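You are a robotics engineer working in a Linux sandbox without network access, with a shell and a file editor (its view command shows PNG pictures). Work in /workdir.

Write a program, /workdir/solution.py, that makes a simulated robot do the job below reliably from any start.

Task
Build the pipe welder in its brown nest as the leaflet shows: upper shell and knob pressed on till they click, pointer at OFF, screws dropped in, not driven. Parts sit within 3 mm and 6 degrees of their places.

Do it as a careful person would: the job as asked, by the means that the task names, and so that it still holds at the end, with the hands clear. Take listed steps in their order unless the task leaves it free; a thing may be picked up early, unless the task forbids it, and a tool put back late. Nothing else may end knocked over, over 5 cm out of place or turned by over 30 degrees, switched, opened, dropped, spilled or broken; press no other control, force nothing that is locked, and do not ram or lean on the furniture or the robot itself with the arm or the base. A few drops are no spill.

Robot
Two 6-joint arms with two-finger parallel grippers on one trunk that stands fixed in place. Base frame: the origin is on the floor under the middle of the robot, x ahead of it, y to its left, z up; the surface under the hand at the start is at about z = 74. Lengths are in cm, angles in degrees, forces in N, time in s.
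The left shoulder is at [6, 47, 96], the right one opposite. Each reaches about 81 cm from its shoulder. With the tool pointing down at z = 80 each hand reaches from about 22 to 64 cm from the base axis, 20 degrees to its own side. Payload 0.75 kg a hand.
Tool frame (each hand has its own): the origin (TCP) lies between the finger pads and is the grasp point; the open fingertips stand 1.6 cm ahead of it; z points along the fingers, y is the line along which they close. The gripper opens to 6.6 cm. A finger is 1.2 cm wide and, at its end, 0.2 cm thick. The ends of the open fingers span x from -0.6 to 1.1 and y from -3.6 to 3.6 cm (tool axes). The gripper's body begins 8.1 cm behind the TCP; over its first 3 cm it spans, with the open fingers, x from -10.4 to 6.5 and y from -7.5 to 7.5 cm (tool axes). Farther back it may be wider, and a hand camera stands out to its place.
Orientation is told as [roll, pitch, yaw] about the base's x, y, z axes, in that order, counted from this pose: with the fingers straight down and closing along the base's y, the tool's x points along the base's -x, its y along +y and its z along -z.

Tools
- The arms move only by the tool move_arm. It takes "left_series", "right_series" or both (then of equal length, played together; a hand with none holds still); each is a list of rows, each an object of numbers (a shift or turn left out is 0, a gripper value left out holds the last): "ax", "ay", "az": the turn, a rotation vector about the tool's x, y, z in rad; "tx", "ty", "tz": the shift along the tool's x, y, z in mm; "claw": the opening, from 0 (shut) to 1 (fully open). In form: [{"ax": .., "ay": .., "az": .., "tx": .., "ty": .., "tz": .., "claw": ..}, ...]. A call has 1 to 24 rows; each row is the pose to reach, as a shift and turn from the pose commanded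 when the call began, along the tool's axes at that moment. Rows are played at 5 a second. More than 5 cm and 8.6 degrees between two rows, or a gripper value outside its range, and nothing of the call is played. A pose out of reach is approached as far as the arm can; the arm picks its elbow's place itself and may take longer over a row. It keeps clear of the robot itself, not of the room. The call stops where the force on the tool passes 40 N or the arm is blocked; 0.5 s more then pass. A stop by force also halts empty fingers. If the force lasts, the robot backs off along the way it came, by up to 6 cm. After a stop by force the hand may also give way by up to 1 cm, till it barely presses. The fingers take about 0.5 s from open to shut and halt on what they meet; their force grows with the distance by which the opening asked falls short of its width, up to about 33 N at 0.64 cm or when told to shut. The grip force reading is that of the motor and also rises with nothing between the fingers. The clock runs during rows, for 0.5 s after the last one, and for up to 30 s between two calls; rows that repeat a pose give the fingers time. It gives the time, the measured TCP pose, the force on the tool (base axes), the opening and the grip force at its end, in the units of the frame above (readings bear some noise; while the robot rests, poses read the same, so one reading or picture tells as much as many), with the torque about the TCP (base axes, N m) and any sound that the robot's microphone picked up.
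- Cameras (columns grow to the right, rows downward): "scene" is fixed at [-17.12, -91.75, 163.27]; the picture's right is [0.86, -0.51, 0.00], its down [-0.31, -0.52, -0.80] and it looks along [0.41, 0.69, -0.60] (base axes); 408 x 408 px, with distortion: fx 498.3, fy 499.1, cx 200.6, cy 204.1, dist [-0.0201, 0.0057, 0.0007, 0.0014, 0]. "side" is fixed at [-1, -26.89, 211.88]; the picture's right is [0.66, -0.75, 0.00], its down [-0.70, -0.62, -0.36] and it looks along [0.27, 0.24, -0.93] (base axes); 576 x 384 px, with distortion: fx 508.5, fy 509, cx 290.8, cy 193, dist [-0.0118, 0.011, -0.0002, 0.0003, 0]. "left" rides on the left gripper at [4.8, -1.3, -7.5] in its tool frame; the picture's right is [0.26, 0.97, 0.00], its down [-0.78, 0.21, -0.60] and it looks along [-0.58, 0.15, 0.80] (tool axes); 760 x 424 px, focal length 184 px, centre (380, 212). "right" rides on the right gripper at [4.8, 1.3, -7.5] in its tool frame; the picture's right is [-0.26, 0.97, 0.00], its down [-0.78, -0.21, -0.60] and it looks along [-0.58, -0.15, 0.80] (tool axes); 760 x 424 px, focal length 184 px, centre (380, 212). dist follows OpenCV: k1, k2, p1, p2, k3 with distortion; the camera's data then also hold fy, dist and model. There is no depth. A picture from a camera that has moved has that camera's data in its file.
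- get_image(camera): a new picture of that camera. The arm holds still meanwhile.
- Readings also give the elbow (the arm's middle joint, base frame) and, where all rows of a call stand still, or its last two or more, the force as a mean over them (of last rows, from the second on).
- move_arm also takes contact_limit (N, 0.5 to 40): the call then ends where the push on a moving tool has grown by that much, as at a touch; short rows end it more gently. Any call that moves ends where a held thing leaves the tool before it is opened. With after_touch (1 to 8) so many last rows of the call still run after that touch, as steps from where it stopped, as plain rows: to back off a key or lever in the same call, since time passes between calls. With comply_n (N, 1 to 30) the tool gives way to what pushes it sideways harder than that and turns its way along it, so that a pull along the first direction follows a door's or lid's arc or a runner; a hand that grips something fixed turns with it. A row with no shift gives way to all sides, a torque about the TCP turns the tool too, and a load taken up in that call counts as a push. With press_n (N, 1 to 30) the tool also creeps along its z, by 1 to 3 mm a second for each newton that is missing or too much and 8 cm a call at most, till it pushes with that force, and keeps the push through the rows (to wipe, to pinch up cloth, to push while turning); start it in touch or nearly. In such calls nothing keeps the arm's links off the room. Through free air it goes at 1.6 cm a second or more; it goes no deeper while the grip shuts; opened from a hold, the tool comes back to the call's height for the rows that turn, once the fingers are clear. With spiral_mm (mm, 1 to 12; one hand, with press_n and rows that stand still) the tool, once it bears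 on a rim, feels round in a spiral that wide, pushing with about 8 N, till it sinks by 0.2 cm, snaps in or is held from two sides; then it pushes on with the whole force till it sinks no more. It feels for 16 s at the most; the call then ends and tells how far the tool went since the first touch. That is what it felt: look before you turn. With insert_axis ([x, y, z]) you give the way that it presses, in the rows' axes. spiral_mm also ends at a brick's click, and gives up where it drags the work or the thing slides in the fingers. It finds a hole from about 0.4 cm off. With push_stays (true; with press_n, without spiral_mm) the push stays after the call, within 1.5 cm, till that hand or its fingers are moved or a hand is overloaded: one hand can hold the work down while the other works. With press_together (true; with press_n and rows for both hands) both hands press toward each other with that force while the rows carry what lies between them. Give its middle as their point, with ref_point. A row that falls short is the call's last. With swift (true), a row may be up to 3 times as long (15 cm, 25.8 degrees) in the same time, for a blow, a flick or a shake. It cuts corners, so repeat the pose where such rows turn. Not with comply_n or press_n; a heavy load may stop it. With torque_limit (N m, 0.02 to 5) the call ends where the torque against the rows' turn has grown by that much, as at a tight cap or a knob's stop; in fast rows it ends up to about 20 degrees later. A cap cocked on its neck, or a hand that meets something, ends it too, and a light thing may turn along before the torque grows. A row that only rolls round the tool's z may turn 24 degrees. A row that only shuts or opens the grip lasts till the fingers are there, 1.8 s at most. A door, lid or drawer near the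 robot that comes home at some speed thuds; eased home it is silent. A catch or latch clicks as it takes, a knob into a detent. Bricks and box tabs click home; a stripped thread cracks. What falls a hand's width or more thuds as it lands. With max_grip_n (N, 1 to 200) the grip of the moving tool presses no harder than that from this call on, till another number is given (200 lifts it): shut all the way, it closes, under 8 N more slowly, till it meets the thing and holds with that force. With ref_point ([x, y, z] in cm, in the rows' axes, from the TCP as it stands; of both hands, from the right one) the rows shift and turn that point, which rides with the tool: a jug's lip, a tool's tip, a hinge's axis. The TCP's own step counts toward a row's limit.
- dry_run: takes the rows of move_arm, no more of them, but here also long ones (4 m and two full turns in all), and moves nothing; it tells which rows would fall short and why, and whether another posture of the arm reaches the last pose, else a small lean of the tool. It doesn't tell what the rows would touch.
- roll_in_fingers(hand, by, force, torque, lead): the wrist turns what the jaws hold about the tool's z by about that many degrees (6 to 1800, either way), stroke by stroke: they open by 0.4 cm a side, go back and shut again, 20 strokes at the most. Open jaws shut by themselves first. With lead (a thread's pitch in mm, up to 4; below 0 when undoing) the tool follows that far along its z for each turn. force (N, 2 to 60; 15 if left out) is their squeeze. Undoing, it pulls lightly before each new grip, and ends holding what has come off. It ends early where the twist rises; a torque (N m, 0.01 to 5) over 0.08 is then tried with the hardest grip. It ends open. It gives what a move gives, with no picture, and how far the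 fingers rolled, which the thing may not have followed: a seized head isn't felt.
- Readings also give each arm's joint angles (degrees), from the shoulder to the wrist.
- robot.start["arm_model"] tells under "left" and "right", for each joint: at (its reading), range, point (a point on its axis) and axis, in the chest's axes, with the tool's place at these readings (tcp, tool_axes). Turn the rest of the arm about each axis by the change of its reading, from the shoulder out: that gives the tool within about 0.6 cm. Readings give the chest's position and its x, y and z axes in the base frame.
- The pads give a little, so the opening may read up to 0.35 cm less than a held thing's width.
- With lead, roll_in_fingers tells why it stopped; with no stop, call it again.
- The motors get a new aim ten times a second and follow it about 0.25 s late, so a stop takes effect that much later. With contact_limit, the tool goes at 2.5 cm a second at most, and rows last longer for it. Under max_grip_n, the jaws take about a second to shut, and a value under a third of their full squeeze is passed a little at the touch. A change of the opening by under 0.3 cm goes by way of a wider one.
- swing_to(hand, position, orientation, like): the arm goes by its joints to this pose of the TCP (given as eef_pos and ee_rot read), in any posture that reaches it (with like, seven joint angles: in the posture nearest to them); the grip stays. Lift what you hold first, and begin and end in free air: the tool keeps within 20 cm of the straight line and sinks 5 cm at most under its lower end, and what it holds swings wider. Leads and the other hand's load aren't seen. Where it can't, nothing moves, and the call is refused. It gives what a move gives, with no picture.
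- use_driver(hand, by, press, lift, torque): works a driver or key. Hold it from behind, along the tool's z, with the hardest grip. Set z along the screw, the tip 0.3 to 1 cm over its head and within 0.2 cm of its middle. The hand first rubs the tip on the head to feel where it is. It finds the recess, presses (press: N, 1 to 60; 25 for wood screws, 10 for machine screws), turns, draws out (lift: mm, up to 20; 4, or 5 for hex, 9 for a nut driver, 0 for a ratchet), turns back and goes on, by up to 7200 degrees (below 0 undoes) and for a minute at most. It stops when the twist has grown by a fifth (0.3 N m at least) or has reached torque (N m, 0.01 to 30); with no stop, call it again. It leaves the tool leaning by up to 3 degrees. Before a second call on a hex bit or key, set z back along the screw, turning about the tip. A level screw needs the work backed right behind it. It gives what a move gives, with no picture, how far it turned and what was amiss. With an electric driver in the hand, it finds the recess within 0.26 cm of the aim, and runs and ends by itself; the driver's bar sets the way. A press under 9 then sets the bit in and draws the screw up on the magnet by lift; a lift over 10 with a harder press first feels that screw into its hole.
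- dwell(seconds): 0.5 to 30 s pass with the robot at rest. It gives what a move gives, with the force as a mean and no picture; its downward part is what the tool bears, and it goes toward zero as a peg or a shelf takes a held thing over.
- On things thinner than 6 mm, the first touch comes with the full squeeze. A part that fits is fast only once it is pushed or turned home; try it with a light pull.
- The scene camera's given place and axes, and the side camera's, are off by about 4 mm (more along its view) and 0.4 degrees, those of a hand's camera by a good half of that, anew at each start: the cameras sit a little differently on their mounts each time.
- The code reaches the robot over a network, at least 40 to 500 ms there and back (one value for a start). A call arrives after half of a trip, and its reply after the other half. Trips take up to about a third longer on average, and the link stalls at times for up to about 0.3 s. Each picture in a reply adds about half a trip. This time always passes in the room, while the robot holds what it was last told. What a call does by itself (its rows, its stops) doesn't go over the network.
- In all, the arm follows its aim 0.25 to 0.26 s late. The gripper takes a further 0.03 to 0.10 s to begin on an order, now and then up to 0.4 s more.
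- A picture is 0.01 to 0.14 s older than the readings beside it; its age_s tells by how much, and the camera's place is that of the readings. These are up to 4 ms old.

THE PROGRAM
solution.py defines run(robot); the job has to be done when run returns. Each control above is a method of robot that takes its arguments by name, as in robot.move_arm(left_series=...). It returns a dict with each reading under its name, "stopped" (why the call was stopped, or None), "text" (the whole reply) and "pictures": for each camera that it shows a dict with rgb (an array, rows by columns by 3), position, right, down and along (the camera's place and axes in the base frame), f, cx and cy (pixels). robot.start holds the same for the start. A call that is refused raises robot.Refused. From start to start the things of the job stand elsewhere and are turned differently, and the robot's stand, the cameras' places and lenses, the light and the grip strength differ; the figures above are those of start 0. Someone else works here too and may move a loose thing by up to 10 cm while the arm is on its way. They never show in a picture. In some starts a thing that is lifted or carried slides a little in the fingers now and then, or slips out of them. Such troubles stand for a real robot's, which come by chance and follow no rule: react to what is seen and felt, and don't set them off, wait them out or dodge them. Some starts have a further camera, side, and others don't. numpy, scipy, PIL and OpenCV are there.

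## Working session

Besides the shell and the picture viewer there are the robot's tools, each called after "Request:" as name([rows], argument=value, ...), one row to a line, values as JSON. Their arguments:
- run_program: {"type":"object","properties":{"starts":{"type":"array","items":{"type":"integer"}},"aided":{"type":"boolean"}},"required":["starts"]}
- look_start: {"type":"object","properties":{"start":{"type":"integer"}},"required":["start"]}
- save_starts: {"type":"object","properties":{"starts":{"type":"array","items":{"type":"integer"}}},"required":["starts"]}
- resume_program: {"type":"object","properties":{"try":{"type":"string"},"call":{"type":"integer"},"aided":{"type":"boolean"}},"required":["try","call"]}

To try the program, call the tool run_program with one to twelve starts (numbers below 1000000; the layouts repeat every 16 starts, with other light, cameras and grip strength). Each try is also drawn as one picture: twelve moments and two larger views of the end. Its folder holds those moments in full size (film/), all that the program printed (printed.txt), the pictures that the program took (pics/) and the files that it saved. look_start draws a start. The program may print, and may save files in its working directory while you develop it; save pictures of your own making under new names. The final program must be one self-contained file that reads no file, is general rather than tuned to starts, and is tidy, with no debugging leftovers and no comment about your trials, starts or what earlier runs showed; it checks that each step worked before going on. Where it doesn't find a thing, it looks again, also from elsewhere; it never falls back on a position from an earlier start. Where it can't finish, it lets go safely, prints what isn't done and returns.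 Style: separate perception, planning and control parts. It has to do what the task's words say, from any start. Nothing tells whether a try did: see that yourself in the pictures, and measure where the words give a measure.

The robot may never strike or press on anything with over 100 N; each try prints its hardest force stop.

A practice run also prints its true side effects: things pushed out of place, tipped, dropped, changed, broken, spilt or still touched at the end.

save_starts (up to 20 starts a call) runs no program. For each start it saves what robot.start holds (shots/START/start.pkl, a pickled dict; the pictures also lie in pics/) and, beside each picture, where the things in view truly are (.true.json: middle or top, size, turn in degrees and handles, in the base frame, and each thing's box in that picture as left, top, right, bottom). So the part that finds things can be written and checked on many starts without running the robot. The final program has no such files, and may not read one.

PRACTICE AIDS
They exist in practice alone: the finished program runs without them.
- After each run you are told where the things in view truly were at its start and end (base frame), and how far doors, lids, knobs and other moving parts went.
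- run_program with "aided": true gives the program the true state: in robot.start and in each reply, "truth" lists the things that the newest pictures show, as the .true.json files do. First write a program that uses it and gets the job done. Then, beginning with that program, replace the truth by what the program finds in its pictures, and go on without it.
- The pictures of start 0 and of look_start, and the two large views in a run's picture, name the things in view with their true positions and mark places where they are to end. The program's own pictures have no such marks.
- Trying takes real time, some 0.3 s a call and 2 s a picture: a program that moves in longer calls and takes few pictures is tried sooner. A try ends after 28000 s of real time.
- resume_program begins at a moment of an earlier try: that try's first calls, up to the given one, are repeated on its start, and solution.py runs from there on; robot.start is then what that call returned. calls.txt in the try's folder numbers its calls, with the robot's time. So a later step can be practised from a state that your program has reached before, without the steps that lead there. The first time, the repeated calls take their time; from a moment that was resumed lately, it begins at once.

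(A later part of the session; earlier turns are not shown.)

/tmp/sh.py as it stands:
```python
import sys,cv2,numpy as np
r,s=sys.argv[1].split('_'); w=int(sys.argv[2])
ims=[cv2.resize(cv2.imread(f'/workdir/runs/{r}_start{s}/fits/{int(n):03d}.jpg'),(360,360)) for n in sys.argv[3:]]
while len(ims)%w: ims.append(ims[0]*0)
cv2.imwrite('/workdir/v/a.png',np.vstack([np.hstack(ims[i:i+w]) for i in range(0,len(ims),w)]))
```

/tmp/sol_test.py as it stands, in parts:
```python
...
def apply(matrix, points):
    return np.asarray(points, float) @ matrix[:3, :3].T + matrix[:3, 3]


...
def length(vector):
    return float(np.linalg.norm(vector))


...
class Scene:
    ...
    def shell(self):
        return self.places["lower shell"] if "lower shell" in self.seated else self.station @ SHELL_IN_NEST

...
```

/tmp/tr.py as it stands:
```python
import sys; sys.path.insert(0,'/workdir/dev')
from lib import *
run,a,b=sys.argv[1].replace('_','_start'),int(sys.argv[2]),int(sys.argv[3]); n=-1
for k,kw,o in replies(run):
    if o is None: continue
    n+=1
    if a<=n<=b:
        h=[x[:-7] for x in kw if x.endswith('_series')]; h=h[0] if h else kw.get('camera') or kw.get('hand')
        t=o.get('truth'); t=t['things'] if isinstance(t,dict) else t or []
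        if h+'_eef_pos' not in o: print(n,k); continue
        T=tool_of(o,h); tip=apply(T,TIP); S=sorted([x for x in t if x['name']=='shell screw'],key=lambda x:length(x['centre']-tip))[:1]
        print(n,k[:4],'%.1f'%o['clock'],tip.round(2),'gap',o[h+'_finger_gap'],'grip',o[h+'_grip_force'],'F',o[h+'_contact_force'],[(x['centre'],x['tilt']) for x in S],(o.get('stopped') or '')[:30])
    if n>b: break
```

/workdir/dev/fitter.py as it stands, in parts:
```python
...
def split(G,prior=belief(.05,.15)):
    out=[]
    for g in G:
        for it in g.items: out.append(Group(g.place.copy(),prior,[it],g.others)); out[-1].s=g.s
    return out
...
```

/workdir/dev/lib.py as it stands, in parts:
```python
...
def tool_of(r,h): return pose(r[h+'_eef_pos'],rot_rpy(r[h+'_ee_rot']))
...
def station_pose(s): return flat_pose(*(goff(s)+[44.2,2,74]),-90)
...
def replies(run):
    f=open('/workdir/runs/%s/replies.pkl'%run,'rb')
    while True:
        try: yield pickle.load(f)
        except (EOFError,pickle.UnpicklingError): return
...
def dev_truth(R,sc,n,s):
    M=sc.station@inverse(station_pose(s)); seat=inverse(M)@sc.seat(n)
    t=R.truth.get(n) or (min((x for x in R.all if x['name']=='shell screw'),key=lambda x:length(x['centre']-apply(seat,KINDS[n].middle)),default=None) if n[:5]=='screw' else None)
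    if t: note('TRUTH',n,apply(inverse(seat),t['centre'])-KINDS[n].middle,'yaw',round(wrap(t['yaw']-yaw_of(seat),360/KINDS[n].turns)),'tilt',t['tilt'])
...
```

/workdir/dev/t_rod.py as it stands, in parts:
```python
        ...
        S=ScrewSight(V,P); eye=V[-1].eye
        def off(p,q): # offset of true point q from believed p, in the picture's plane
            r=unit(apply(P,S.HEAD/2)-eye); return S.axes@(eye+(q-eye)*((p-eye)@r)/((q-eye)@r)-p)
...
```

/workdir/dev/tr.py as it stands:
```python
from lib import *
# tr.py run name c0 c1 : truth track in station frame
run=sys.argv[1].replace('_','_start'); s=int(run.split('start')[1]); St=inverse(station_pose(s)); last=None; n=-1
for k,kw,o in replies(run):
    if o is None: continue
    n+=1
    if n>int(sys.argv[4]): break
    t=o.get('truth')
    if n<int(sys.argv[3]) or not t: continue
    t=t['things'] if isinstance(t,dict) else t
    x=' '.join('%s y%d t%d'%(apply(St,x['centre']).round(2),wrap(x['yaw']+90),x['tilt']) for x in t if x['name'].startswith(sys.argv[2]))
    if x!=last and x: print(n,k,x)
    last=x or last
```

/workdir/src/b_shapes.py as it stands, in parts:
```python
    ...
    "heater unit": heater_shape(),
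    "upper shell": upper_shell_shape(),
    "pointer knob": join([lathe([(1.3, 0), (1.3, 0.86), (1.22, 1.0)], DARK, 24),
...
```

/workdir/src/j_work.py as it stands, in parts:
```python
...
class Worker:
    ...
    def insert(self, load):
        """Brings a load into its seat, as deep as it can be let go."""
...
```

```bash
cd /workdir && cat src/db_evidence.py; python /tmp/sh.py 032_66 4 11 116 117 118 120 121 122
```

```text
def mismatch(rgb, colour, dimmest, brightest, palest, tolerance):
    """How badly pixels fit a colour, from 0 to 1, when that may show dimmer, brighter or paler."""
    colour = np.asarray(colour, np.float32)
    level, own_level = rgb.mean(-1), colour.mean(-1) + 1e-3
    tint, own_tint = rgb - level[..., None], colour - own_level[..., None]
    strength = np.einsum("...k,...k->...", own_tint, own_tint) + 1e-3
    light = np.clip(level / own_level, dimmest, brightest)
    share = np.clip(np.einsum("...k,...k->...", tint, own_tint) / strength, palest * light, 1.15 * light)
    tint = tint - share[..., None] * own_tint
    spread = 4 + tolerance * (0.1 * level + light * np.sqrt(strength))
    misses = np.einsum("...k,...k->...", tint, tint) / spread ** 2 + ((level - light * own_level) / (4 + 0.04 * level)) ** 2
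    return np.minimum(misses / 9, 1)


def tint_of(rgb):
    return np.ptp(rgb, axis=-1) / (rgb.max(-1) + 20)


class Evidence:
    """A view with its light evened out, and how little each of its pixels looks like the bare ground."""

    def __init__(self, view, ground):
        self.view = view
        expected, walls = ground.picture(view)
        known = expected.any(2)
        self.valid = (view.hidden == 0) & (view.on_level(view.pixels(), BENCH_Z)[..., 0] > BENCH_NEAR_EDGE)
        expected = np.where(known[..., None], cv2.GaussianBlur(expected, (0, 0), 0.7), np.float32(BENCH))
        rgb = cv2.GaussianBlur(view.rgb.astype(np.float32), (0, 0), 0.6)
        sample = (known & self.valid)[::4, ::4]
        if sample.any():
            rgb /= np.median((rgb / (expected + 1))[::4, ::4][sample], axis=0) + 0.01
        ratio = rgb[::4, ::4].mean(2) / (expected[::4, ::4].mean(2) + 1)
        weight = sample * (1 - mismatch(rgb[::4, ::4], expected[::4, ::4], 0.5, 1.4, 0.6, 0.1)) + np.float32(0.02)
        light = cv2.GaussianBlur(weight * np.where(weight > 0.1, ratio, 1), (0, 0), 5) / cv2.GaussianBlur(weight, (0, 0), 5)
        rgb /= cv2.resize(light, rgb.shape[1::-1])[..., None]
        dimmest = 0.8 - 0.55 * cv2.dilate(walls.astype(np.uint8), np.ones((7, 7), np.uint8)).astype(np.float32)
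        surprise = np.min([mismatch(rgb, np.roll(expected, shift, (0, 1)), dimmest, 1.05, 0.72, 0.1)
                           for shift in ((0, 0), (1, 1), (1, -1), (-1, 1), (-1, -1))], 0)
        self.rgb, self.surprise = rgb.astype(np.float16), np.where(known, surprise, 0.6).astype(np.float16)

    def hide(self, solid, margin):
        self.valid &= self.view.mask(solid, margin) == 0

    def gain(self, where, colour):
        """How much better than the ground a part's colour explains some pixels, from -1 to 1."""
        rgb = self.rgb[where].astype(np.float32)
        misses = mismatch(rgb, colour, 0.6, 1.25 + 30 / np.mean(colour), 0.45, 0.17)
        return (self.surprise[where] - PART_HANDICAP - (1 - PART_HANDICAP) * misses) * self.valid[where]

    def worth(self, points):
        """The pixels of some points, and how well the view shows them."""
        view = self.view
        pixels, sight = view.project(points), view.eye - points
        columns, rows = np.moveaxis(np.clip(np.rint(pixels), 0, view.size - 1).astype(int), -1, 0)
        distance = np.linalg.norm(sight, axis=-1)
        shown = view.usable(pixels) & self.valid[rows, columns] & (view.local(points)[..., 2] > 2)
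        return (rows, columns), shown * (sight[..., 2].clip(0) / distance * 20 / distance) ** 2


PART_HANDICAP = 0.12
LOOK_ALIKE = ["lamp keeper", "rocker switch", "mains inlet", "pointer knob"]


class Patch:
    """The piece of a view round a point, against which poses of parts are scored by their colours."""

    def __init__(self, evidence, point, radius):
        self.evidence, self.view = evidence, evidence.view
        depth = self.view.local(point)[2]
        self.pixel_area = depth ** 3 / length(point - self.view.eye) / self.view.focal.prod()
        corners = self.view.project(point + radius * np.array(list(itertools.product((-1, 1), (-1, 1), (-0.4, 0.6)))))
        self.low, self.high = (np.clip(edge, 0, self.view.size).astype(int) for edge in (corners.min(0), corners.max(0)))
        self._gains = {}

    def gains(self, colour):
        if colour not in self._gains:
            window = np.s_[self.low[1]:self.high[1], self.low[0]:self.high[0]]
            self._gains[colour] = np.pad(self.evidence.gain(window, colour), 1)
        return self._gains[colour]

    def scores(self, solid, shifts, others=None, samples=500):
        """For each shift of a solid, the area that it explains better than the ground; and its area in view."""
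        view = self.view
        corners = view.project(solid.corners())
        low, high = np.maximum(corners.min(0), self.low), np.minimum(corners.max(0), self.high)
        if (high <= low).any():
            return np.zeros(len(shifts)), 0.0
        stride = max(0.7, np.sqrt((high - low).prod() / samples))
        pixels = np.stack(np.meshgrid(*[np.arange(a + stride / 2, b, stride) for a, b in zip(low, high)]), -1).reshape(-1, 2)
        faces, _ = cast(solid if others is None else solid + others, view.eye, view.rays(pixels))
        own = (faces >= 0) & (faces < len(solid.faces))
        pixels, faces = pixels[own], faces[own]
        centre = solid.corners().mean(0)
        moves = view.project(centre + shifts) - view.project(centre) - self.low + 1
        colours = solid.colours[faces] * np.where(solid.normals[faces, 2:] > 0.5, 1.0, 0.6)
        totals = np.zeros(len(shifts))
        for colour in set(map(tuple, colours)):
            gains = self.gains(colour)
            cells = np.clip(np.rint(pixels[(colours == colour).all(1), None] + moves), 0, np.array(gains.shape[::-1]) - 1)
            totals += gains[cells[..., 1].astype(int), cells[..., 0].astype(int)].sum(0)
        area = stride ** 2 * self.pixel_area
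        return totals * area, view.usable(pixels).sum() * area

    def red_area(self, point, radius):
        """The area of red within a radius of a point that the ground doesn't account for."""
        window = np.s_[self.low[1]:self.high[1], self.low[0]:self.high[0]]
        rgb = self.evidence.rgb[window].astype(np.float32)
        red = rgb[..., 0] - rgb[..., 1:].max(-1) > 0.22 * rgb.sum(-1) + 8
        rows, columns = np.nonzero(red & (self.evidence.surprise[window] > 0.5))
        offsets = np.c_[columns, rows] + self.low - self.view.project(point)
        return self.pixel_area * np.sum(np.sum(offsets ** 2, 1) * self.pixel_area < radius ** 2)

    def grey_share(self, point):
        """The greatest share of grey that the ground doesn't account for, on a disc as big as a screw's head."""
        ray, steps = unit(point - self.view.eye), np.arange(-0.4, 0.41, 0.05)
        across = unit(np.cross(ray, UP))
        pixels = self.view.project(point + steps[:, None, None] * np.cross(ray, across) + steps[:, None] * across)
        rgb, surprise = (cv2.remap(layer.astype(np.float32), pixels.astype(np.float32), None, cv2.INTER_LINEAR)
                         for layer in (self.evidence.rgb, self.evidence.surprise))
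        grey = np.clip((0.42 - tint_of(rgb)) / 0.2, 0, 1) * (rgb.max(2) > 70) * np.clip(surprise / 0.25, 0, 1)
        radii = np.hypot(*np.meshgrid(steps, steps))
        return cv2.filter2D(grey, -1, (radii < 0.21) / np.sum(radii < 0.21))[radii < 0.16].max()


def grid_of_shifts(reach, step):
    steps = np.arange(-round(reach / step), round(reach / step) + 1) * step
    return np.array([(x, y, 0) for x in steps for y in steps])


class Finding:
    """A pose of a part. quality is the share of its area that its colours explain; score weighs in its edges."""

    def __init__(self, name, fit, explained, area, likelihood):
        self.name, self.fit, self.place, self.area = name, fit, fit.place, area
        self.quality = explained / max(area, 0.1)
        self.score = likelihood * (max(explained, 0) + 0.15 * area) * fit.credit
        self.plausible = self.score > max(0.13 * area, 0.15 * KINDS[name].footprint)


class Spot:
    """A point on the bench where something lies, with the views that show it best."""

    def __init__(self, point, evidences, ground, backdrop, radius, count=3):
        self.point, self.ground, self.backdrop = point, ground, backdrop
        ring = point + np.r_[[(0, 0, 0)], np.c_[circle(0, 0, 0.45 * radius, 6), np.ones(6)]]
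        worths = [(evidence.worth(ring)[1], evidence) for evidence in evidences]
        worths = sorted([(worth.mean() * (worth > 0).mean() ** 2, evidence) for worth, evidence in worths],
                        key=lambda item: -item[0])
        self.patches = [Patch(evidence, point, 1.6 * radius) for worth, evidence in worths[:count]
                        if worth > 0.12 * worths[0][0]]

    def best_shift(self, kind, place, shifts, samples=500, others=None):
        totals, areas = zip(*[patch.scores(kind.shape.moved(place), shifts, others, samples) for patch in self.patches])
        totals = np.mean(totals, 0)
        return float(totals.max()), shifted(place, shifts[totals.argmax()]), float(np.mean(areas))

    def rest(self, kind, rotation, point, bias=(0, 0, 0)):
        return settle(kind, shifted(rotation, point - apply(rotation, kind.middle)), self.ground, np.asarray(bias))

    def identify(self, name):
        """The pose of a part that explains the spot best."""
        kind = KINDS[name]
        wide, fine = (grid_of_shifts(4.0, 0.5), grid_of_shifts(0.6, 0.2)) if kind.big else (
            grid_of_shifts(1.2, 0.2), grid_of_shifts(0.3, 0.1))
        rough = []
        for number, (side, turns) in enumerate(kind.sides()):
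            for yaw in np.arange(0, 360 / turns, 12 if kind.big else 20):
                rotation = turn("z", yaw) @ side
                flat = shifted(rotation, self.point - apply(rotation, kind.middle))
                flat = shifted(flat, (self.point[2] - SPOT_HEIGHT - apply(flat, kind.skin)[:, 2].min()) * UP)
                score, place, _ = self.best_shift(kind, flat, wide, 300)
                rough.append((score * likelihood_of(side), number, rotation, apply(place, kind.middle)))
        rough.sort(key=lambda item: -item[0])
        kept = [item for rank, item in enumerate(rough) if item[0] > 0.6 * rough[0][0] and
                sum(other[1] == item[1] for other in rough[:rank]) < (2 if item[1] else 6)][:12] or rough[:1]
        findings = []
        for _, number, rotation, point in kept:
            starts = []
            for bias in np.r_[[(0, 0, 0)], np.c_[circle(0, 0, 0.25 * kind.radius, 4), np.zeros(4)]]:
                place = self.rest(kind, rotation, point, bias)
                if all(angle_between(place, other) > 4 for other in starts):
                    starts.append(place)
            place = max((self.best_shift(kind, start, fine) for start in starts), key=lambda item: item[0])[1]
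            findings.append(self.refine(name, place, angle_between(place, rotation) > 1.5, likelihood_of(rotation)))
        return max(findings, key=lambda finding: finding.score)

    def refine(self, name, place, tipped, likelihood=1.0):
        kind = KINDS[name]
        loose = (4 if kind.big else 8) if tipped else 0.7
        prior = carried(belief([0.4, 0.4, 0.15 if tipped else 0.04], [loose, loose, 10]),
                        place[:3, 3] - apply(place, kind.middle))
        fit = Fit([patch.view for patch in self.patches], kind.shape, place, prior, self.backdrop,
                  (10, 6, 3, 2) if kind.big else (4, 3, 2), 5.0 if kind.big else 2.5)
        score, _, area = self.best_shift(kind, fit.place, np.zeros((1, 3)), 1500)
        if name in LOOK_ALIKE:
            red = np.mean([patch.red_area(apply(fit.place, kind.middle), 1.3) for patch in self.patches])
            likelihood *= np.interp(red, (0.01, 0.06), (0.85, 1.4) if name == "rocker switch" else (1.0, 0.7))
        return Finding(name, fit, score, area, likelihood)

    def standing(self, name, place):
        """The pose of a part that should stand in its seat or its holder, but may lean or have stuck on the way."""
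        kind = KINDS[name]
        middle, floor = apply(place, kind.middle), apply(place, kind.skin)[:, 2].min()
        foot = middle * [1, 1, 0] + (floor + 0.5) * UP
        angles = (25, 45) if kind.screw else (4, 9) if kind.big else (11, 22, 33)
        ways = [((0, 0), lift) for lift in (0.45, 0.9)] + list(itertools.product(
            np.vstack([circle(0, 0, angle, 8) for angle in angles]), (1.1, 1.75) if kind.screw else (0.0, 0.45, 0.9)))
        rough = []
        for lean, lift in ways:
            tipped = pose(foot, spin(np.radians([*lean, 0]))) @ pose(-foot) @ place
            tipped = shifted(tipped, (floor + lift - apply(tipped, kind.skin)[:, 2].min()) * UP)
            rough.append(self.best_shift(kind, tipped, grid_of_shifts(0.1, 0.1), 300, self.backdrop))
        findings = [self._stood(name, place, 0.1, 2.0, 1.0)] + [
            self._stood(name, start, 0.12, 4.0, 0.6 if kind.screw else 0.78)
            for _, start, _ in sorted(rough, key=lambda item: -item[0])[:4]]
        return max(findings, key=lambda found: (kind.screw and found.plausible, found.score))

    def _stood(self, name, start, shift, turning, likelihood):
        """The finding of a standing part near a pose, give or take a shift and a turn."""
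        kind = KINDS[name]
        prior = carried(belief(shift, turning), start[:3, 3] - apply(start, kind.middle))
        fit = Fit([patch.view for patch in self.patches], kind.shape, start, prior, self.backdrop,
                  (6, 4, 3, 2) if kind.big else (4, 3, 2), 3.0 if kind.big else 2.0)
        score, _, area = self.best_shift(kind, fit.place, np.zeros((1, 3)), 1500, self.backdrop)
        found = Finding(name, fit, score, area, likelihood)
        found.score = likelihood * fit.support * (1.5 + found.quality)
        found.plausible = fit.support + 0.4 * max(found.quality, 0) > 0.27
        if kind.screw:
            head = apply(start, 2.6 * UP)
            shares = [patch.grey_share(head) for patch in self.patches if patch.evidence.worth(head[None])[1][0] > 0]
            found.plausible = fit.support > 0.17 and sum(shares) > 0.55 * len(shares)
            note("share", np.array(shares), fit.support, found.score, lean_of(start), start[2, 3])
        return found


SPOT_HEIGHT = 0.6


def likelihood_of(side):
    """Parts mostly stand upright, and seldom on their heads."""
    return float(np.interp(lean_of(side), (0, 90, 180), (1.0, 0.88, 0.7)))


class Stock:
    """Finds the loose parts in some views."""

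    CELL = 0.25

    def __init__(self, scene, views, names):
        fixed = [(BENCH_TOP + STATION).moved(scene.station)] + scene.solids(without=names)
        self.scene, self.ground = scene, Relief(scene.station, fixed)
        self.backdrop = join([BENCH_TOP.moved(scene.station), PLATES.moved(scene.station)])
        self.evidences = [Evidence(view, self.ground) for view in views]
        self.hide((LEAFLET + block(-21.5, 21.5, 4, 20, 0, 0.3, WHITE)).moved(scene.leaflet), 5)
        x, y = np.meshgrid(np.arange(-58, 48, self.CELL), np.arange(-21, 38, self.CELL))
        self.points = apply(scene.station, np.stack([x, y, 0 * x], -1))
        below = self.ground.height(self.points.reshape(-1, 3), 0.0)[0].reshape(x.shape)
        self.points[..., 2] += cv2.morphologyEx(below, cv2.MORPH_OPEN, np.ones((11, 11), np.uint8)) + SPOT_HEIGHT

    def hide(self, solid, margin=3):
        for evidence in self.evidences:
            evidence.hide(solid, margin)

    def chart(self, colours):
        """For each point of the bench, how clearly the views show one of some colours there."""
        total, weight = np.zeros(self.points.shape[:2]), 0.05
        for evidence in self.evidences:
            (rows, columns), worth = evidence.worth(self.points)
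            odd = (evidence.surprise[rows, columns] > 0.15) & (worth > 0)
            where = rows[odd], columns[odd]
            total[odd] += worth[odd] * np.max([evidence.gain(where, shade * np.array(colour)).clip(0)
                                               for colour in colours for shade in (1.0, 0.6)], 0)
            weight = weight + worth
        return total / weight

    def peaks(self, name, count, near=None, reach=0.0):
        """The points at which a part's colours show best."""
        kind = KINDS[name]
        chart = cv2.GaussianBlur(self.chart(kind.colours), (0, 0), 0.28 * kind.radius / self.CELL)
        if near is not None:
            chart[np.linalg.norm(self.points - near, axis=2) > reach] = 0
        found = []
        while len(found) < count and chart.max() > (0.02 if not found else max(0.02, 0.12 * found[0][0])):
            point = self.points[np.unravel_index(chart.argmax(), chart.shape)]
            found.append((chart.max(), point))
            chart[np.linalg.norm(self.points - point, axis=2) < 1.1 * kind.radius] = 0
        return found

    def spot(self, point, radius):
        return Spot(point, self.evidences, self.ground, self.backdrop, radius)

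    def assign(self, names, near=None, reach=0.0, expected=None):
        """The findings that share out the spots among some parts so as to explain the most. One may be expected."""
        points, findings = [], {}
        for row, name in enumerate(names):
            radius = KINDS[name].radius
            for _, point in self.peaks(name, 2 if KINDS[name].big else 4, near, reach):
                finding = self.spot(point, radius).identify(name)
                middle = apply(finding.place, KINDS[name].middle)
                column = next((k for k, other in enumerate(points) if length((other - middle)[:2]) < 0.8 * radius), len(points))
                points[column:column + 1] = points[column:column + 1] or [middle]
                if finding.plausible and finding.score > getattr(findings.get((row, column)), "score", 0):
                    findings[row, column] = finding
        scores = np.zeros((len(names), len(points)))
        for cell, finding in findings.items():
            scores[cell] = finding.score * (1.3 if finding.name == expected else 1.0)
        return {names[row]: findings[row, column] for row, column in zip(*linear_sum_assignment(-scores))
                if (row, column) in findings}

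    def take(self, names, near=None, reach=0.0):
        """Finds some parts, the big ones first."""
        found = self.assign([name for name in names if KINDS[name].big], near, reach)
        for finding in found.values():
            self.hide(KINDS[finding.name].shape.moved(finding.place))
        return {**found, **self.assign([name for name in names if not KINDS[name].big], near, reach)}
```

View /workdir/v/a.png

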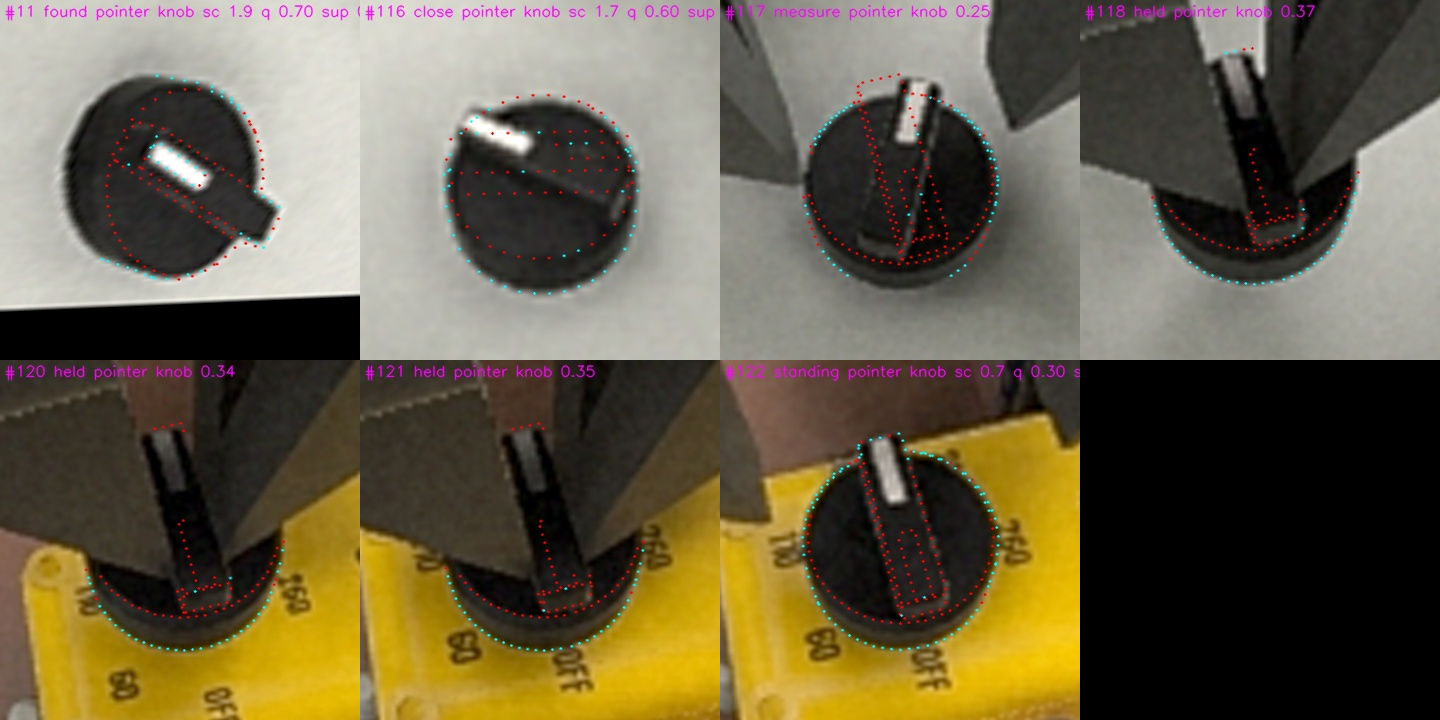

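```bash
cd /workdir && python /tmp/sh.py 032_57 4 158 159 161 162 163 164 && cp v/a.png v/b.png && python /tmp/sh.py 032_56 4 140 141 142 143 146 150 154 160 162 166 169 170 && python /tmp/tr.py 032_57 855 876; python /tmp/tr.py 032_64 765 778;  python /tmp/tr.py 032_64 805 822
```

```text
855 move 1474.6 [ 44.41 -16.97  75.37] gap 2.56 grip 0.0 F [-3.5, -1.5, 2.1] [([44.9, -16.3, 74.2], 86)] 
856 get_image
857 move 1477.0 [ 44.33 -16.72  74.61] gap 1.08 grip 0.0 F [-4.1, -2.1, 3.3] [([44.9, -16.3, 74.2], 86)] 
858 move 1479.0 [ 44.25 -16.68  74.25] gap 1.08 grip 0.1 F [-4.2, -1.9, 3.0] [([44.9, -16.3, 74.2], 86)] 
859 move 1480.1 [ 44.2  -16.57  74.13] gap 1.08 grip 0.0 F [-3.8, -1.7, 3.2] [([44.9, -16.3, 74.2], 86)] 
860 move 1481.0 [ 44.18 -16.55  74.04] gap 1.08 grip 0.1 F [-4.1, -2.1, 2.2] [([44.9, -16.3, 74.2], 86)] 
861 move 1482.0 [ 44.17 -16.52  73.94] gap 1.12 grip 1.4 F [-5.9, -3.9, 7.1] [([44.9, -16.3, 74.2], 86)] 
862 move 1483.1 [ 44.16 -16.55  73.95] gap 1.08 grip 0.2 F [-1.6, 0.3, -2.6] [([44.9, -16.3, 74.2], 86)] 
863 move 1484.3 [ 44.21 -16.67  73.98] gap 1.08 grip 0.0 F [-0.7, -0.5, -0.8] [([44.9, -16.3, 74.2], 86)] 
864 move 1485.6 [ 44.25 -16.62  74.03] gap 1.08 grip 0.0 F [-0.2, -1.0, 0.2] [([44.9, -16.3, 74.2], 86)] 
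865 move 1486.8 [ 44.29 -16.57  74.05] gap 1.08 grip 0.0 F [-2.0, 0.0, 1.3] [([44.9, -16.3, 74.2], 86)] 
866 move 1488.6 [ 44.32 -16.63  74.05] gap 0.43 grip 11.7 F [-2.4, -0.9, 1.0] [([45.0, -16.2, 74.5], 86)] 
867 move 1490.0 [ 44.45 -16.71  74.72] gap 0.43 grip 11.3 F [3.9, 2.6, -4.1] [([45.2, -16.3, 75.2], 86)] 
868 move 1491.0 [ 44.26 -16.58  75.11] gap 0.43 grip 11.9 F [4.8, 2.1, -4.1] [([45.0, -16.1, 75.6], 86)] 
869 move 1492.0 [ 44.24 -16.64  75.07] gap 0.43 grip 11.7 F [3.3, 1.1, -4.2] [([44.9, -16.2, 75.6], 86)] 
870 move 1493.0 [ 44.25 -16.71  75.34] gap 0.43 grip 11.0 F [2.0, 1.4, -3.9] [([44.9, -16.3, 75.8], 86)] 
871 move 1495.0 [ 44.33 -16.82  77.52] gap 0.43 grip 11.6 F [5.1, 3.3, -4.4] [([45.0, -16.4, 78.0], 86)] 
872 move 1500.0 [30.38 -6.74 84.84] gap 0.47 grip 14.7 F [-1.5, -6.3, 2.5] [([30.9, -8.7, 83.9], 44)] 
873 get_image
874 move 1503.2 [ 36.96 -19.64  82.57] gap 0.47 grip 14.6 F [0.1, 0.6, 1.7] [([39.1, -11.5, 78.2], 0)] 
875 get_image
876 move 1505.7 [ 37.   -19.51  81.97] gap 0.47 grip 14.3 F [0.3, -3.1, 2.7] [([37.3, -21.7, 81.2], 44)] 
765 move 1418.4 [54.28 -6.93 74.78] gap 0.87 grip 0.0 F [-5.5, -5.3, 2.1] [([53.8, -7.0, 74.2], 86)] 
766 move 1420.4 [54.08 -7.22 74.34] gap 0.87 grip 0.1 F [-6.4, -4.8, 2.1] [([53.8, -7.0, 74.2], 86)] 
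767 move 1421.5 [54.2  -7.11 74.22] gap 0.87 grip 0.0 F [-3.2, -3.3, 3.0] [([53.8, -7.0, 74.2], 86)] 
768 move 1422.6 [54.25 -7.06 74.11] gap 0.87 grip 0.0 F [1.2, 0.2, 1.8] [([53.8, -7.0, 74.2], 86)] 
769 move 1423.6 [54.23 -7.08 74.1 ] gap 0.84 grip 0.1 F [-1.4, -1.3, 2.7] [([53.8, -7.0, 74.2], 86)] 
770 move 1424.6 [54.02 -7.21 74.07] gap 0.84 grip 0.1 F [-0.6, -0.8, 2.8] [([53.8, -7.0, 74.2], 86)] 
771 move 1425.8 [54.04 -7.2  74.07] gap 0.87 grip 0.0 F [-8.0, -6.9, 5.4] [([53.8, -7.0, 74.2], 86)] 
772 move 1426.8 [54.06 -7.19 74.07] gap 0.9 grip 1.2 F [-4.6, -4.4, 7.7] [([53.8, -7.0, 74.2], 86)] 
773 move 1427.8 [54.11 -7.13 74.05] gap 0.84 grip 0.1 F [-3.3, -2.4, 1.9] [([53.8, -7.0, 74.2], 86)] 
774 move 1429.1 [54.09 -7.15 74.06] gap 0.87 grip 0.1 F [-4.2, -2.6, 1.7] [([53.8, -7.0, 74.2], 86)] 
775 move 1430.4 [54.09 -7.14 74.06] gap 0.87 grip 0.2 F [-3.6, -2.9, 1.1] [([53.8, -7.0, 74.2], 86)] 
776 move 1431.7 [54.1  -7.14 74.06] gap 0.87 grip 0.0 F [-4.0, -4.1, 2.1] [([53.8, -7.0, 74.2], 86)] 
777 move 1432.9 [54.17 -7.06 74.1 ] gap 0.15 grip 0.2 F [-1.8, -1.2, 1.2] [([53.9, -6.9, 74.2], 86)] 
778 move 1434.2 [54.17 -7.06 74.09] gap 0.72 grip 0.1 F [-4.5, -3.7, 2.8] [([53.9, -6.9, 74.2], 86)] 
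805 get_image
806 move 1494.8 [54.39 -6.72 74.65] gap 0.72 grip 0.0 F [-8.5, -7.0, 1.5] [([53.9, -6.9, 74.2], 86)] 
807 move 1496.9 [54.27 -6.93 74.48] gap 0.72 grip 0.0 F [-4.6, -3.7, 2.2] [([53.9, -6.9, 74.2], 86)] 
808 move 1498.0 [54.39 -6.85 74.46] gap 0.72 grip 0.0 F [-1.0, -1.6, 2.3] [([53.9, -6.9, 74.2], 86)] 
809 move 1499.0 [54.24 -6.94 74.12] gap 0.72 grip 0.0 F [-1.9, -2.4, 1.6] [([53.9, -6.9, 74.2], 86)] 
810 move 1500.1 [54.23 -6.95 74.07] gap 0.72 grip 0.0 F [-5.6, -4.7, 4.1] [([53.9, -6.9, 74.2], 86)] 
811 move 1501.1 [54.23 -6.94 74.07] gap 0.72 grip 0.6 F [-6.0, -5.8, 6.4] [([53.9, -6.9, 74.2], 86)] 
812 move 1502.1 [54.24 -6.94 74.07] gap 0.72 grip 1.1 F [0.6, -0.2, 1.7] [([53.9, -6.9, 74.2], 86)] 
813 move 1503.3 [54.23 -6.93 74.08] gap 0.72 grip 0.0 F [-1.7, -2.5, 0.1] [([53.9, -6.9, 74.2], 86)] 
814 move 1504.6 [54.29 -6.9  74.16] gap 0.72 grip 0.1 F [-7.3, -6.6, 1.1] [([53.9, -6.9, 74.2], 86)] 
815 move 1505.8 [54.3  -6.89 74.17] gap 0.72 grip 0.1 F [-3.3, -2.8, 1.7] [([53.9, -6.9, 74.2], 86)] 
816 move 1507.2 [54.39 -6.76 74.17] gap 0.21 grip 0.1 F [0.8, 0.2, 1.6] [([54.0, -6.6, 74.2], 86)] 
817 move 1508.6 [54.36 -6.77 74.56] gap 0.21 grip 0.0 F [3.6, 1.8, -3.0] [([54.0, -6.6, 74.2], 86)] 
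818 move 1509.9 [54.36 -6.81 74.83] gap 0.21 grip 0.2 F [5.4, 5.2, -4.0] [([54.0, -6.6, 74.2], 86)] 
819 move 1510.9 [54.36 -6.86 75.02] gap 0.21 grip 0.0 F [2.8, 1.9, -5.3] [([54.0, -6.6, 74.2], 86)] 
820 move 1512.0 [54.33 -6.86 75.33] gap 0.21 grip 0.1 F [1.7, 1.4, -3.7] [([54.0, -6.6, 74.2], 86)] 
821 move 1513.1 [54.63 -6.59 75.82] gap 0.21 grip 0.0 F [10.4, 8.7, -4.0] [([54.0, -6.6, 74.2], 86)] 
822 move 1514.4 [54.63 -6.58 75.86] gap 0.63 grip 0.0 F [6.2, 4.4, -4.1] [([54.0, -6.6, 74.2], 86)] 
```

View /workdir/v/b.png

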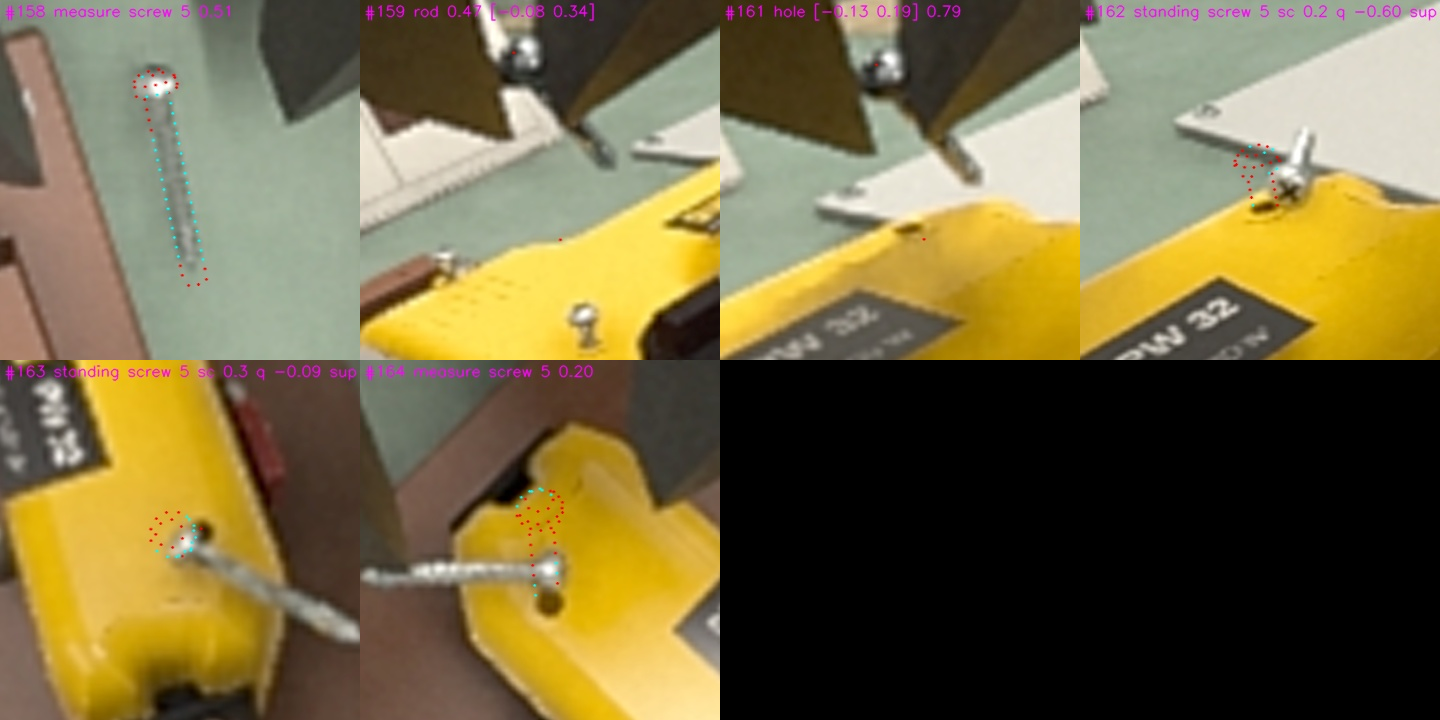

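View /workdir/v/a.png

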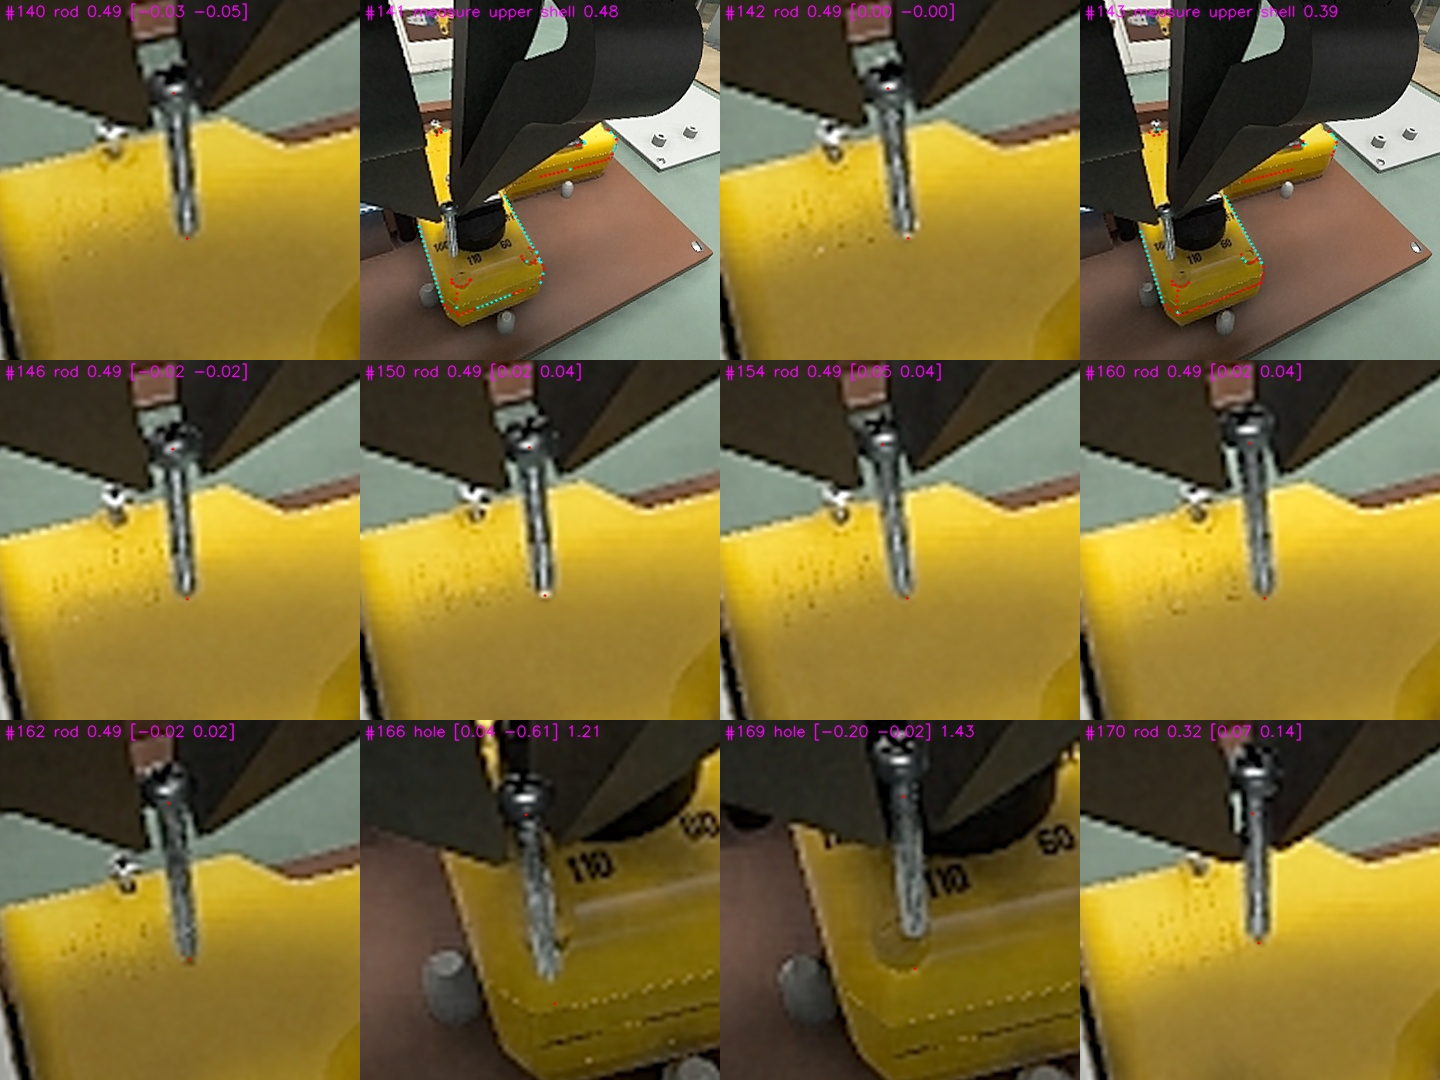

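```bash
cd /workdir && cat > /tmp/tt.py <<'EOF'
import sys; sys.path.insert(0,'/workdir/dev')
from lib import *
# for each screw TRY in a run: believed touch vs true screw position (shell frame)
import collections
res=[]
for run in sys.argv[1:]:
    s=int(run.split('_')[1]); d='/workdir/runs/%s/'%run.replace('_','_start')
    tr={int(m[1]):m for m in re.findall(r'(\d+) c(\d+) TRY (screw \d) (\w+) \[(\S+) (\S+)\] \((\S+) (\S+) (\S+) F',open(d+'log.txt').read())}
    n=-1; shell=None
    for k,kw,o in replies(run.replace('_','_start')):
        if o is None: continue
        n+=1
        t=o.get('truth'); t=t['things'] if isinstance(t,dict) else t or []
        for x in t:
            if x['name']=='upper shell': shell=x
        if n in tr:
            m=tr[n]; h=[x[:-7] for x in kw if x.endswith('_series')][0]; T=tool_of(o,h); tip=apply(T,TIP)
            S=sorted([x for x in t if x['name']=='shell screw'],key=lambda x:length(x['centre']-tip))[:1]
            hole=apply(station_pose(s)@SHELL_IN_NEST@KINDS[m[2]].seat,[0,0,0])
            if S: print(run,n,m[2],m[3],h,'believed',m[4],m[5],'end',m[7],-float(m[6]),m[8],'true centre-hole',(10*(S[0]['centre']-hole)).round(1),'tilt',S[0]['tilt'],'shell',shell['centre'],shell['yaw'])
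EOF
python /tmp/tt.py 032_56; python /tmp/tr.py 032_63 553 568;  python /tmp/tr.py 032_61 838 848
```

```text
032_56 669 screw 1 IN right believed 0.44 -0.35 end 0.5 -0.2 -5.5 true centre-hole [ 0.6  0.1 26. ] tilt 3 shell [39.2, -21.2, 77.9] -91.0
032_56 705 screw 2 no right believed 0.91 0.45 end 1.3 0.7 -0.3 true centre-hole [ 2.4  0.7 32. ] tilt 0 shell [39.2, -21.2, 77.9] -91.0
032_56 718 screw 2 IN right believed -0.25 0.04 end -0.7 -0.6 -7.1 true centre-hole [ 0.4 -0.3 26. ] tilt 0 shell [39.2, -21.2, 77.9] -91.0
032_56 770 screw 3 no right believed -0.33 1.69 end 0.3 2.3 -1.2 true centre-hole [ 0.7  2.8 32. ] tilt 4 shell [39.2, -21.2, 77.9] -91.0
032_56 784 screw 3 no right believed -0.70 -0.47 end -0.0 0.1 -1.7 true centre-hole [ 0.7  1.8 32. ] tilt 6 shell [39.2, -21.2, 77.9] -91.0
032_56 796 screw 3 no right believed -0.06 1.26 end -0.3 1.0 -1.6 true centre-hole [ 1.7  1.8 32. ] tilt 4 shell [39.2, -21.2, 77.9] -91.0
032_56 808 screw 3 no right believed -0.17 -0.14 end -0.2 0.1 -1.2 true centre-hole [ 0.7  0.8 32. ] tilt 4 shell [39.2, -21.2, 77.9] -91.0
032_56 825 screw 3 no right believed 0.89 1.22 end 1.9 2.1 -1.2 true centre-hole [ 2.7  1.8 32. ] tilt 6 shell [39.2, -21.2, 77.9] -91.0
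032_56 839 screw 3 no right believed 2.33 0.46 end 2.8 0.7 -1.7 true centre-hole [ 3.8  1.8 32. ] tilt 6 shell [39.2, -21.2, 77.9] -91.0
032_56 852 screw 3 no right believed 2.12 1.08 end 2.6 1.3 -1.0 true centre-hole [ 3.8  1.8 32. ] tilt 7 shell [39.2, -21.2, 77.9] -91.0
032_56 865 screw 3 no right believed 2.05 0.63 end 2.6 0.9 -2.1 true centre-hole [ 3.8  2.8 32. ] tilt 8 shell [39.2, -21.2, 77.9] -91.0
032_56 878 screw 3 no right believed -0.59 0.65 end -0.4 0.9 -1.7 true centre-hole [ 0.7  1.8 32. ] tilt 7 shell [39.2, -21.2, 77.9] -91.0
032_56 892 screw 3 no right believed 0.36 0.42 end 2.0 0.8 -2.5 true centre-hole [ 1.7  0.8 32. ] tilt 11 shell [39.2, -21.2, 77.9] -91.0
032_56 907 screw 3 no right believed 0.29 -1.53 end 0.9 -1.2 -2.5 true centre-hole [ 0.7 -1.2 32. ] tilt 10 shell [39.2, -21.2, 77.9] -91.0
032_56 922 screw 3 no right believed 2.79 -2.44 end 3.8 -2.0 -3.0 true centre-hole [ 3.8 -1.2 32. ] tilt 13 shell [39.2, -21.2, 77.9] -91.0
032_56 937 screw 3 IN right believed -3.93 0.47 end -3.7 0.6 -6.9 true centre-hole [-2.3  1.8 28. ] tilt 13 shell [39.2, -21.2, 77.9] -91.0
032_56 951 screw 3 no right believed 1.98 -3.22 end 2.5 -2.9 -3.3 true centre-hole [ 3.8 -1.2 32. ] tilt 15 shell [39.2, -21.2, 77.9] -91.0
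032_56 969 screw 3 IN right believed 2.31 -0.55 end 2.5 -0.4 -6.3 true centre-hole [-2.3  0.8 35. ] tilt 3 shell [39.2, -21.2, 77.9] -91.0
032_56 987 screw 3 IN right believed 3.74 0.46 end 4.0 0.6 -6.1 true centre-hole [ 0.7 -0.2 40. ] tilt 6 shell [39.2, -21.2, 77.9] -91.0
032_56 1003 screw 3 IN right believed 0.06 -0.69 end 0.0 -0.9 -5.1 true centre-hole [-3.3 -2.2 40. ] tilt 6 shell [39.2, -21.2, 77.9] -91.0
032_56 1017 screw 3 IN right believed -2.87 -2.10 end -2.6 -1.8 -6.3 true centre-hole [-7.3 -3.2 40. ] tilt 6 shell [39.2, -21.2, 77.9] -91.0
032_56 1052 screw 4 no right believed -0.39 0.10 end -0.2 0.8 -1.0 true centre-hole [-1.1  0.8 32. ] tilt 2 shell [39.2, -21.2, 77.9] -91.0
032_56 1065 screw 4 no right believed 0.84 -0.40 end 1.4 0.8 -0.8 true centre-hole [ 0.9  0.8 32. ] tilt 3 shell [39.2, -21.2, 77.9] -91.0
032_56 1077 screw 4 IN right believed 1.01 0.71 end 1.0 0.9 -4.9 true centre-hole [-0.1  2.8 28. ] tilt 4 shell [39.2, -21.2, 77.9] -91.0
553 move 957.9 [57.95  9.12 79.91] gap 0.48 grip 13.1 F [5.0, -4.7, -3.8] [([57.9, 8.7, 79.3], 0)] 
554 move 960.5 [44.38 -0.44 83.79] gap 0.44 grip 12.2 F [7.0, -9.8, -2.2] [([44.4, -1.0, 83.2], 3)] 
555 get_image
556 move 963.0 [49.27 -0.85 81.97] gap 0.44 grip 12.8 F [1.3, -0.6, 1.8] [([49.2, -1.4, 81.3], 3)] 
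557 get_image
558 move 965.3 [49.11 -0.93 81.25] gap 0.44 grip 12.6 F [-0.2, 0.8, 2.2] [([49.1, -1.5, 80.6], 3)] 
559 move 966.3 [49.1  -0.85 80.98] gap 0.44 grip 13.0 F [-2.2, 2.2, 1.2] [([49.1, -1.4, 80.3], 3)] 
560 move 967.2 [49.26 -0.86 80.88] gap 0.44 grip 12.6 F [1.7, -1.1, 0.7] [([49.3, -1.4, 80.3], 2)] 
561 move 968.2 [49.24 -0.85 80.75] gap 0.44 grip 12.8 F [-1.3, 1.1, 5.0] [([49.2, -1.4, 80.1], 1)] 
562 move 969.5 [49.15 -0.91 80.74] gap 0.48 grip 13.6 F [-2.4, 1.3, 0.2] [([49.2, -1.5, 80.3], 1)] 
563 move 970.6 [49.2  -0.96 80.72] gap 0.48 grip 13.2 F [-1.2, 1.2, 2.1] [([49.2, -1.5, 80.3], 1)] 
564 move 971.7 [49.22 -1.02 80.57] gap 0.48 grip 13.5 F [-1.4, 1.0, 3.1] [([49.3, -1.6, 80.1], 1)] 
565 move 972.8 [49.26 -1.06 80.57] gap 0.48 grip 13.7 F [-2.7, 1.5, 2.9] [([49.3, -1.6, 80.1], 0)] 
566 move 973.9 [49.3  -1.08 80.57] gap 0.48 grip 13.5 F [-3.8, 5.5, 5.7] [([49.3, -1.6, 80.1], 1)] 
567 move 975.6 [49.23 -1.17 81.5 ] gap 0.08 grip 0.1 F [3.9, -3.5, 0.5] [([54.0, -5.7, 74.2], 86)] stopped in row 4 (left hand): 
568 move 977.2 [49.59 -1.57 84.01] gap 0.08 grip 0.1 F [1.6, -1.7, -2.9] [([54.0, -5.7, 74.2], 86)] 
838 move 1474.1 [52.57 10.59 76.26] gap 1.58 grip 0.1 F [1.0, -0.2, -0.7] [([52.7, 10.5, 75.7], 0)] 
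839 move 1475.7 [52.6  10.57 76.28] gap 0.5 grip 16.0 F [1.4, -0.7, 0.4] [([52.5, 10.7, 75.8], 2)] 
840 move 1476.9 [52.48 10.75 76.31] gap 0.47 grip 14.7 F [1.8, -1.3, -5.7] [([52.5, 10.8, 75.8], 2)] 
841 move 1477.8 [52.45 10.75 76.4 ] gap 0.47 grip 14.4 F [3.6, -2.8, -5.8] [([52.5, 10.8, 75.8], 1)] 
842 move 1478.6 [52.54 10.66 76.47] gap 0.47 grip 14.7 F [5.1, -2.4, -6.9] [([52.5, 10.8, 75.8], 0)] 
843 move 1479.5 [52.65 10.6  76.56] gap 0.47 grip 14.6 F [1.8, -1.9, -9.1] [([52.5, 10.8, 75.9], 1)] 
844 move 1481.5 [52.7  10.52 76.75] gap 0.47 grip 13.8 F [1.9, -1.9, -6.6] [([52.5, 10.8, 75.9], 1)] 
845 move 1482.3 [52.7  10.6  76.89] gap 0.47 grip 13.9 F [3.4, -2.6, -9.2] [([52.5, 10.8, 75.9], 1)] 
846 move 1484.0 [52.8  10.44 77.93] gap 0.25 grip 0.0 F [3.3, -1.4, 0.4] [([52.5, 11.1, 76.0], 0)] stopped in row 6 (left hand): 
847 move 1484.9 [52.66 10.56 77.87] gap 0.71 grip 0.1 F [-0.9, 1.3, 1.0] [([52.5, 11.1, 76.0], 0)] 
848 move 1486.9 [53.08 10.3  82.14] gap 0.71 grip 0.3 F [0.7, -0.6, -3.5] [([52.5, 11.1, 76.0], 0)] 
```

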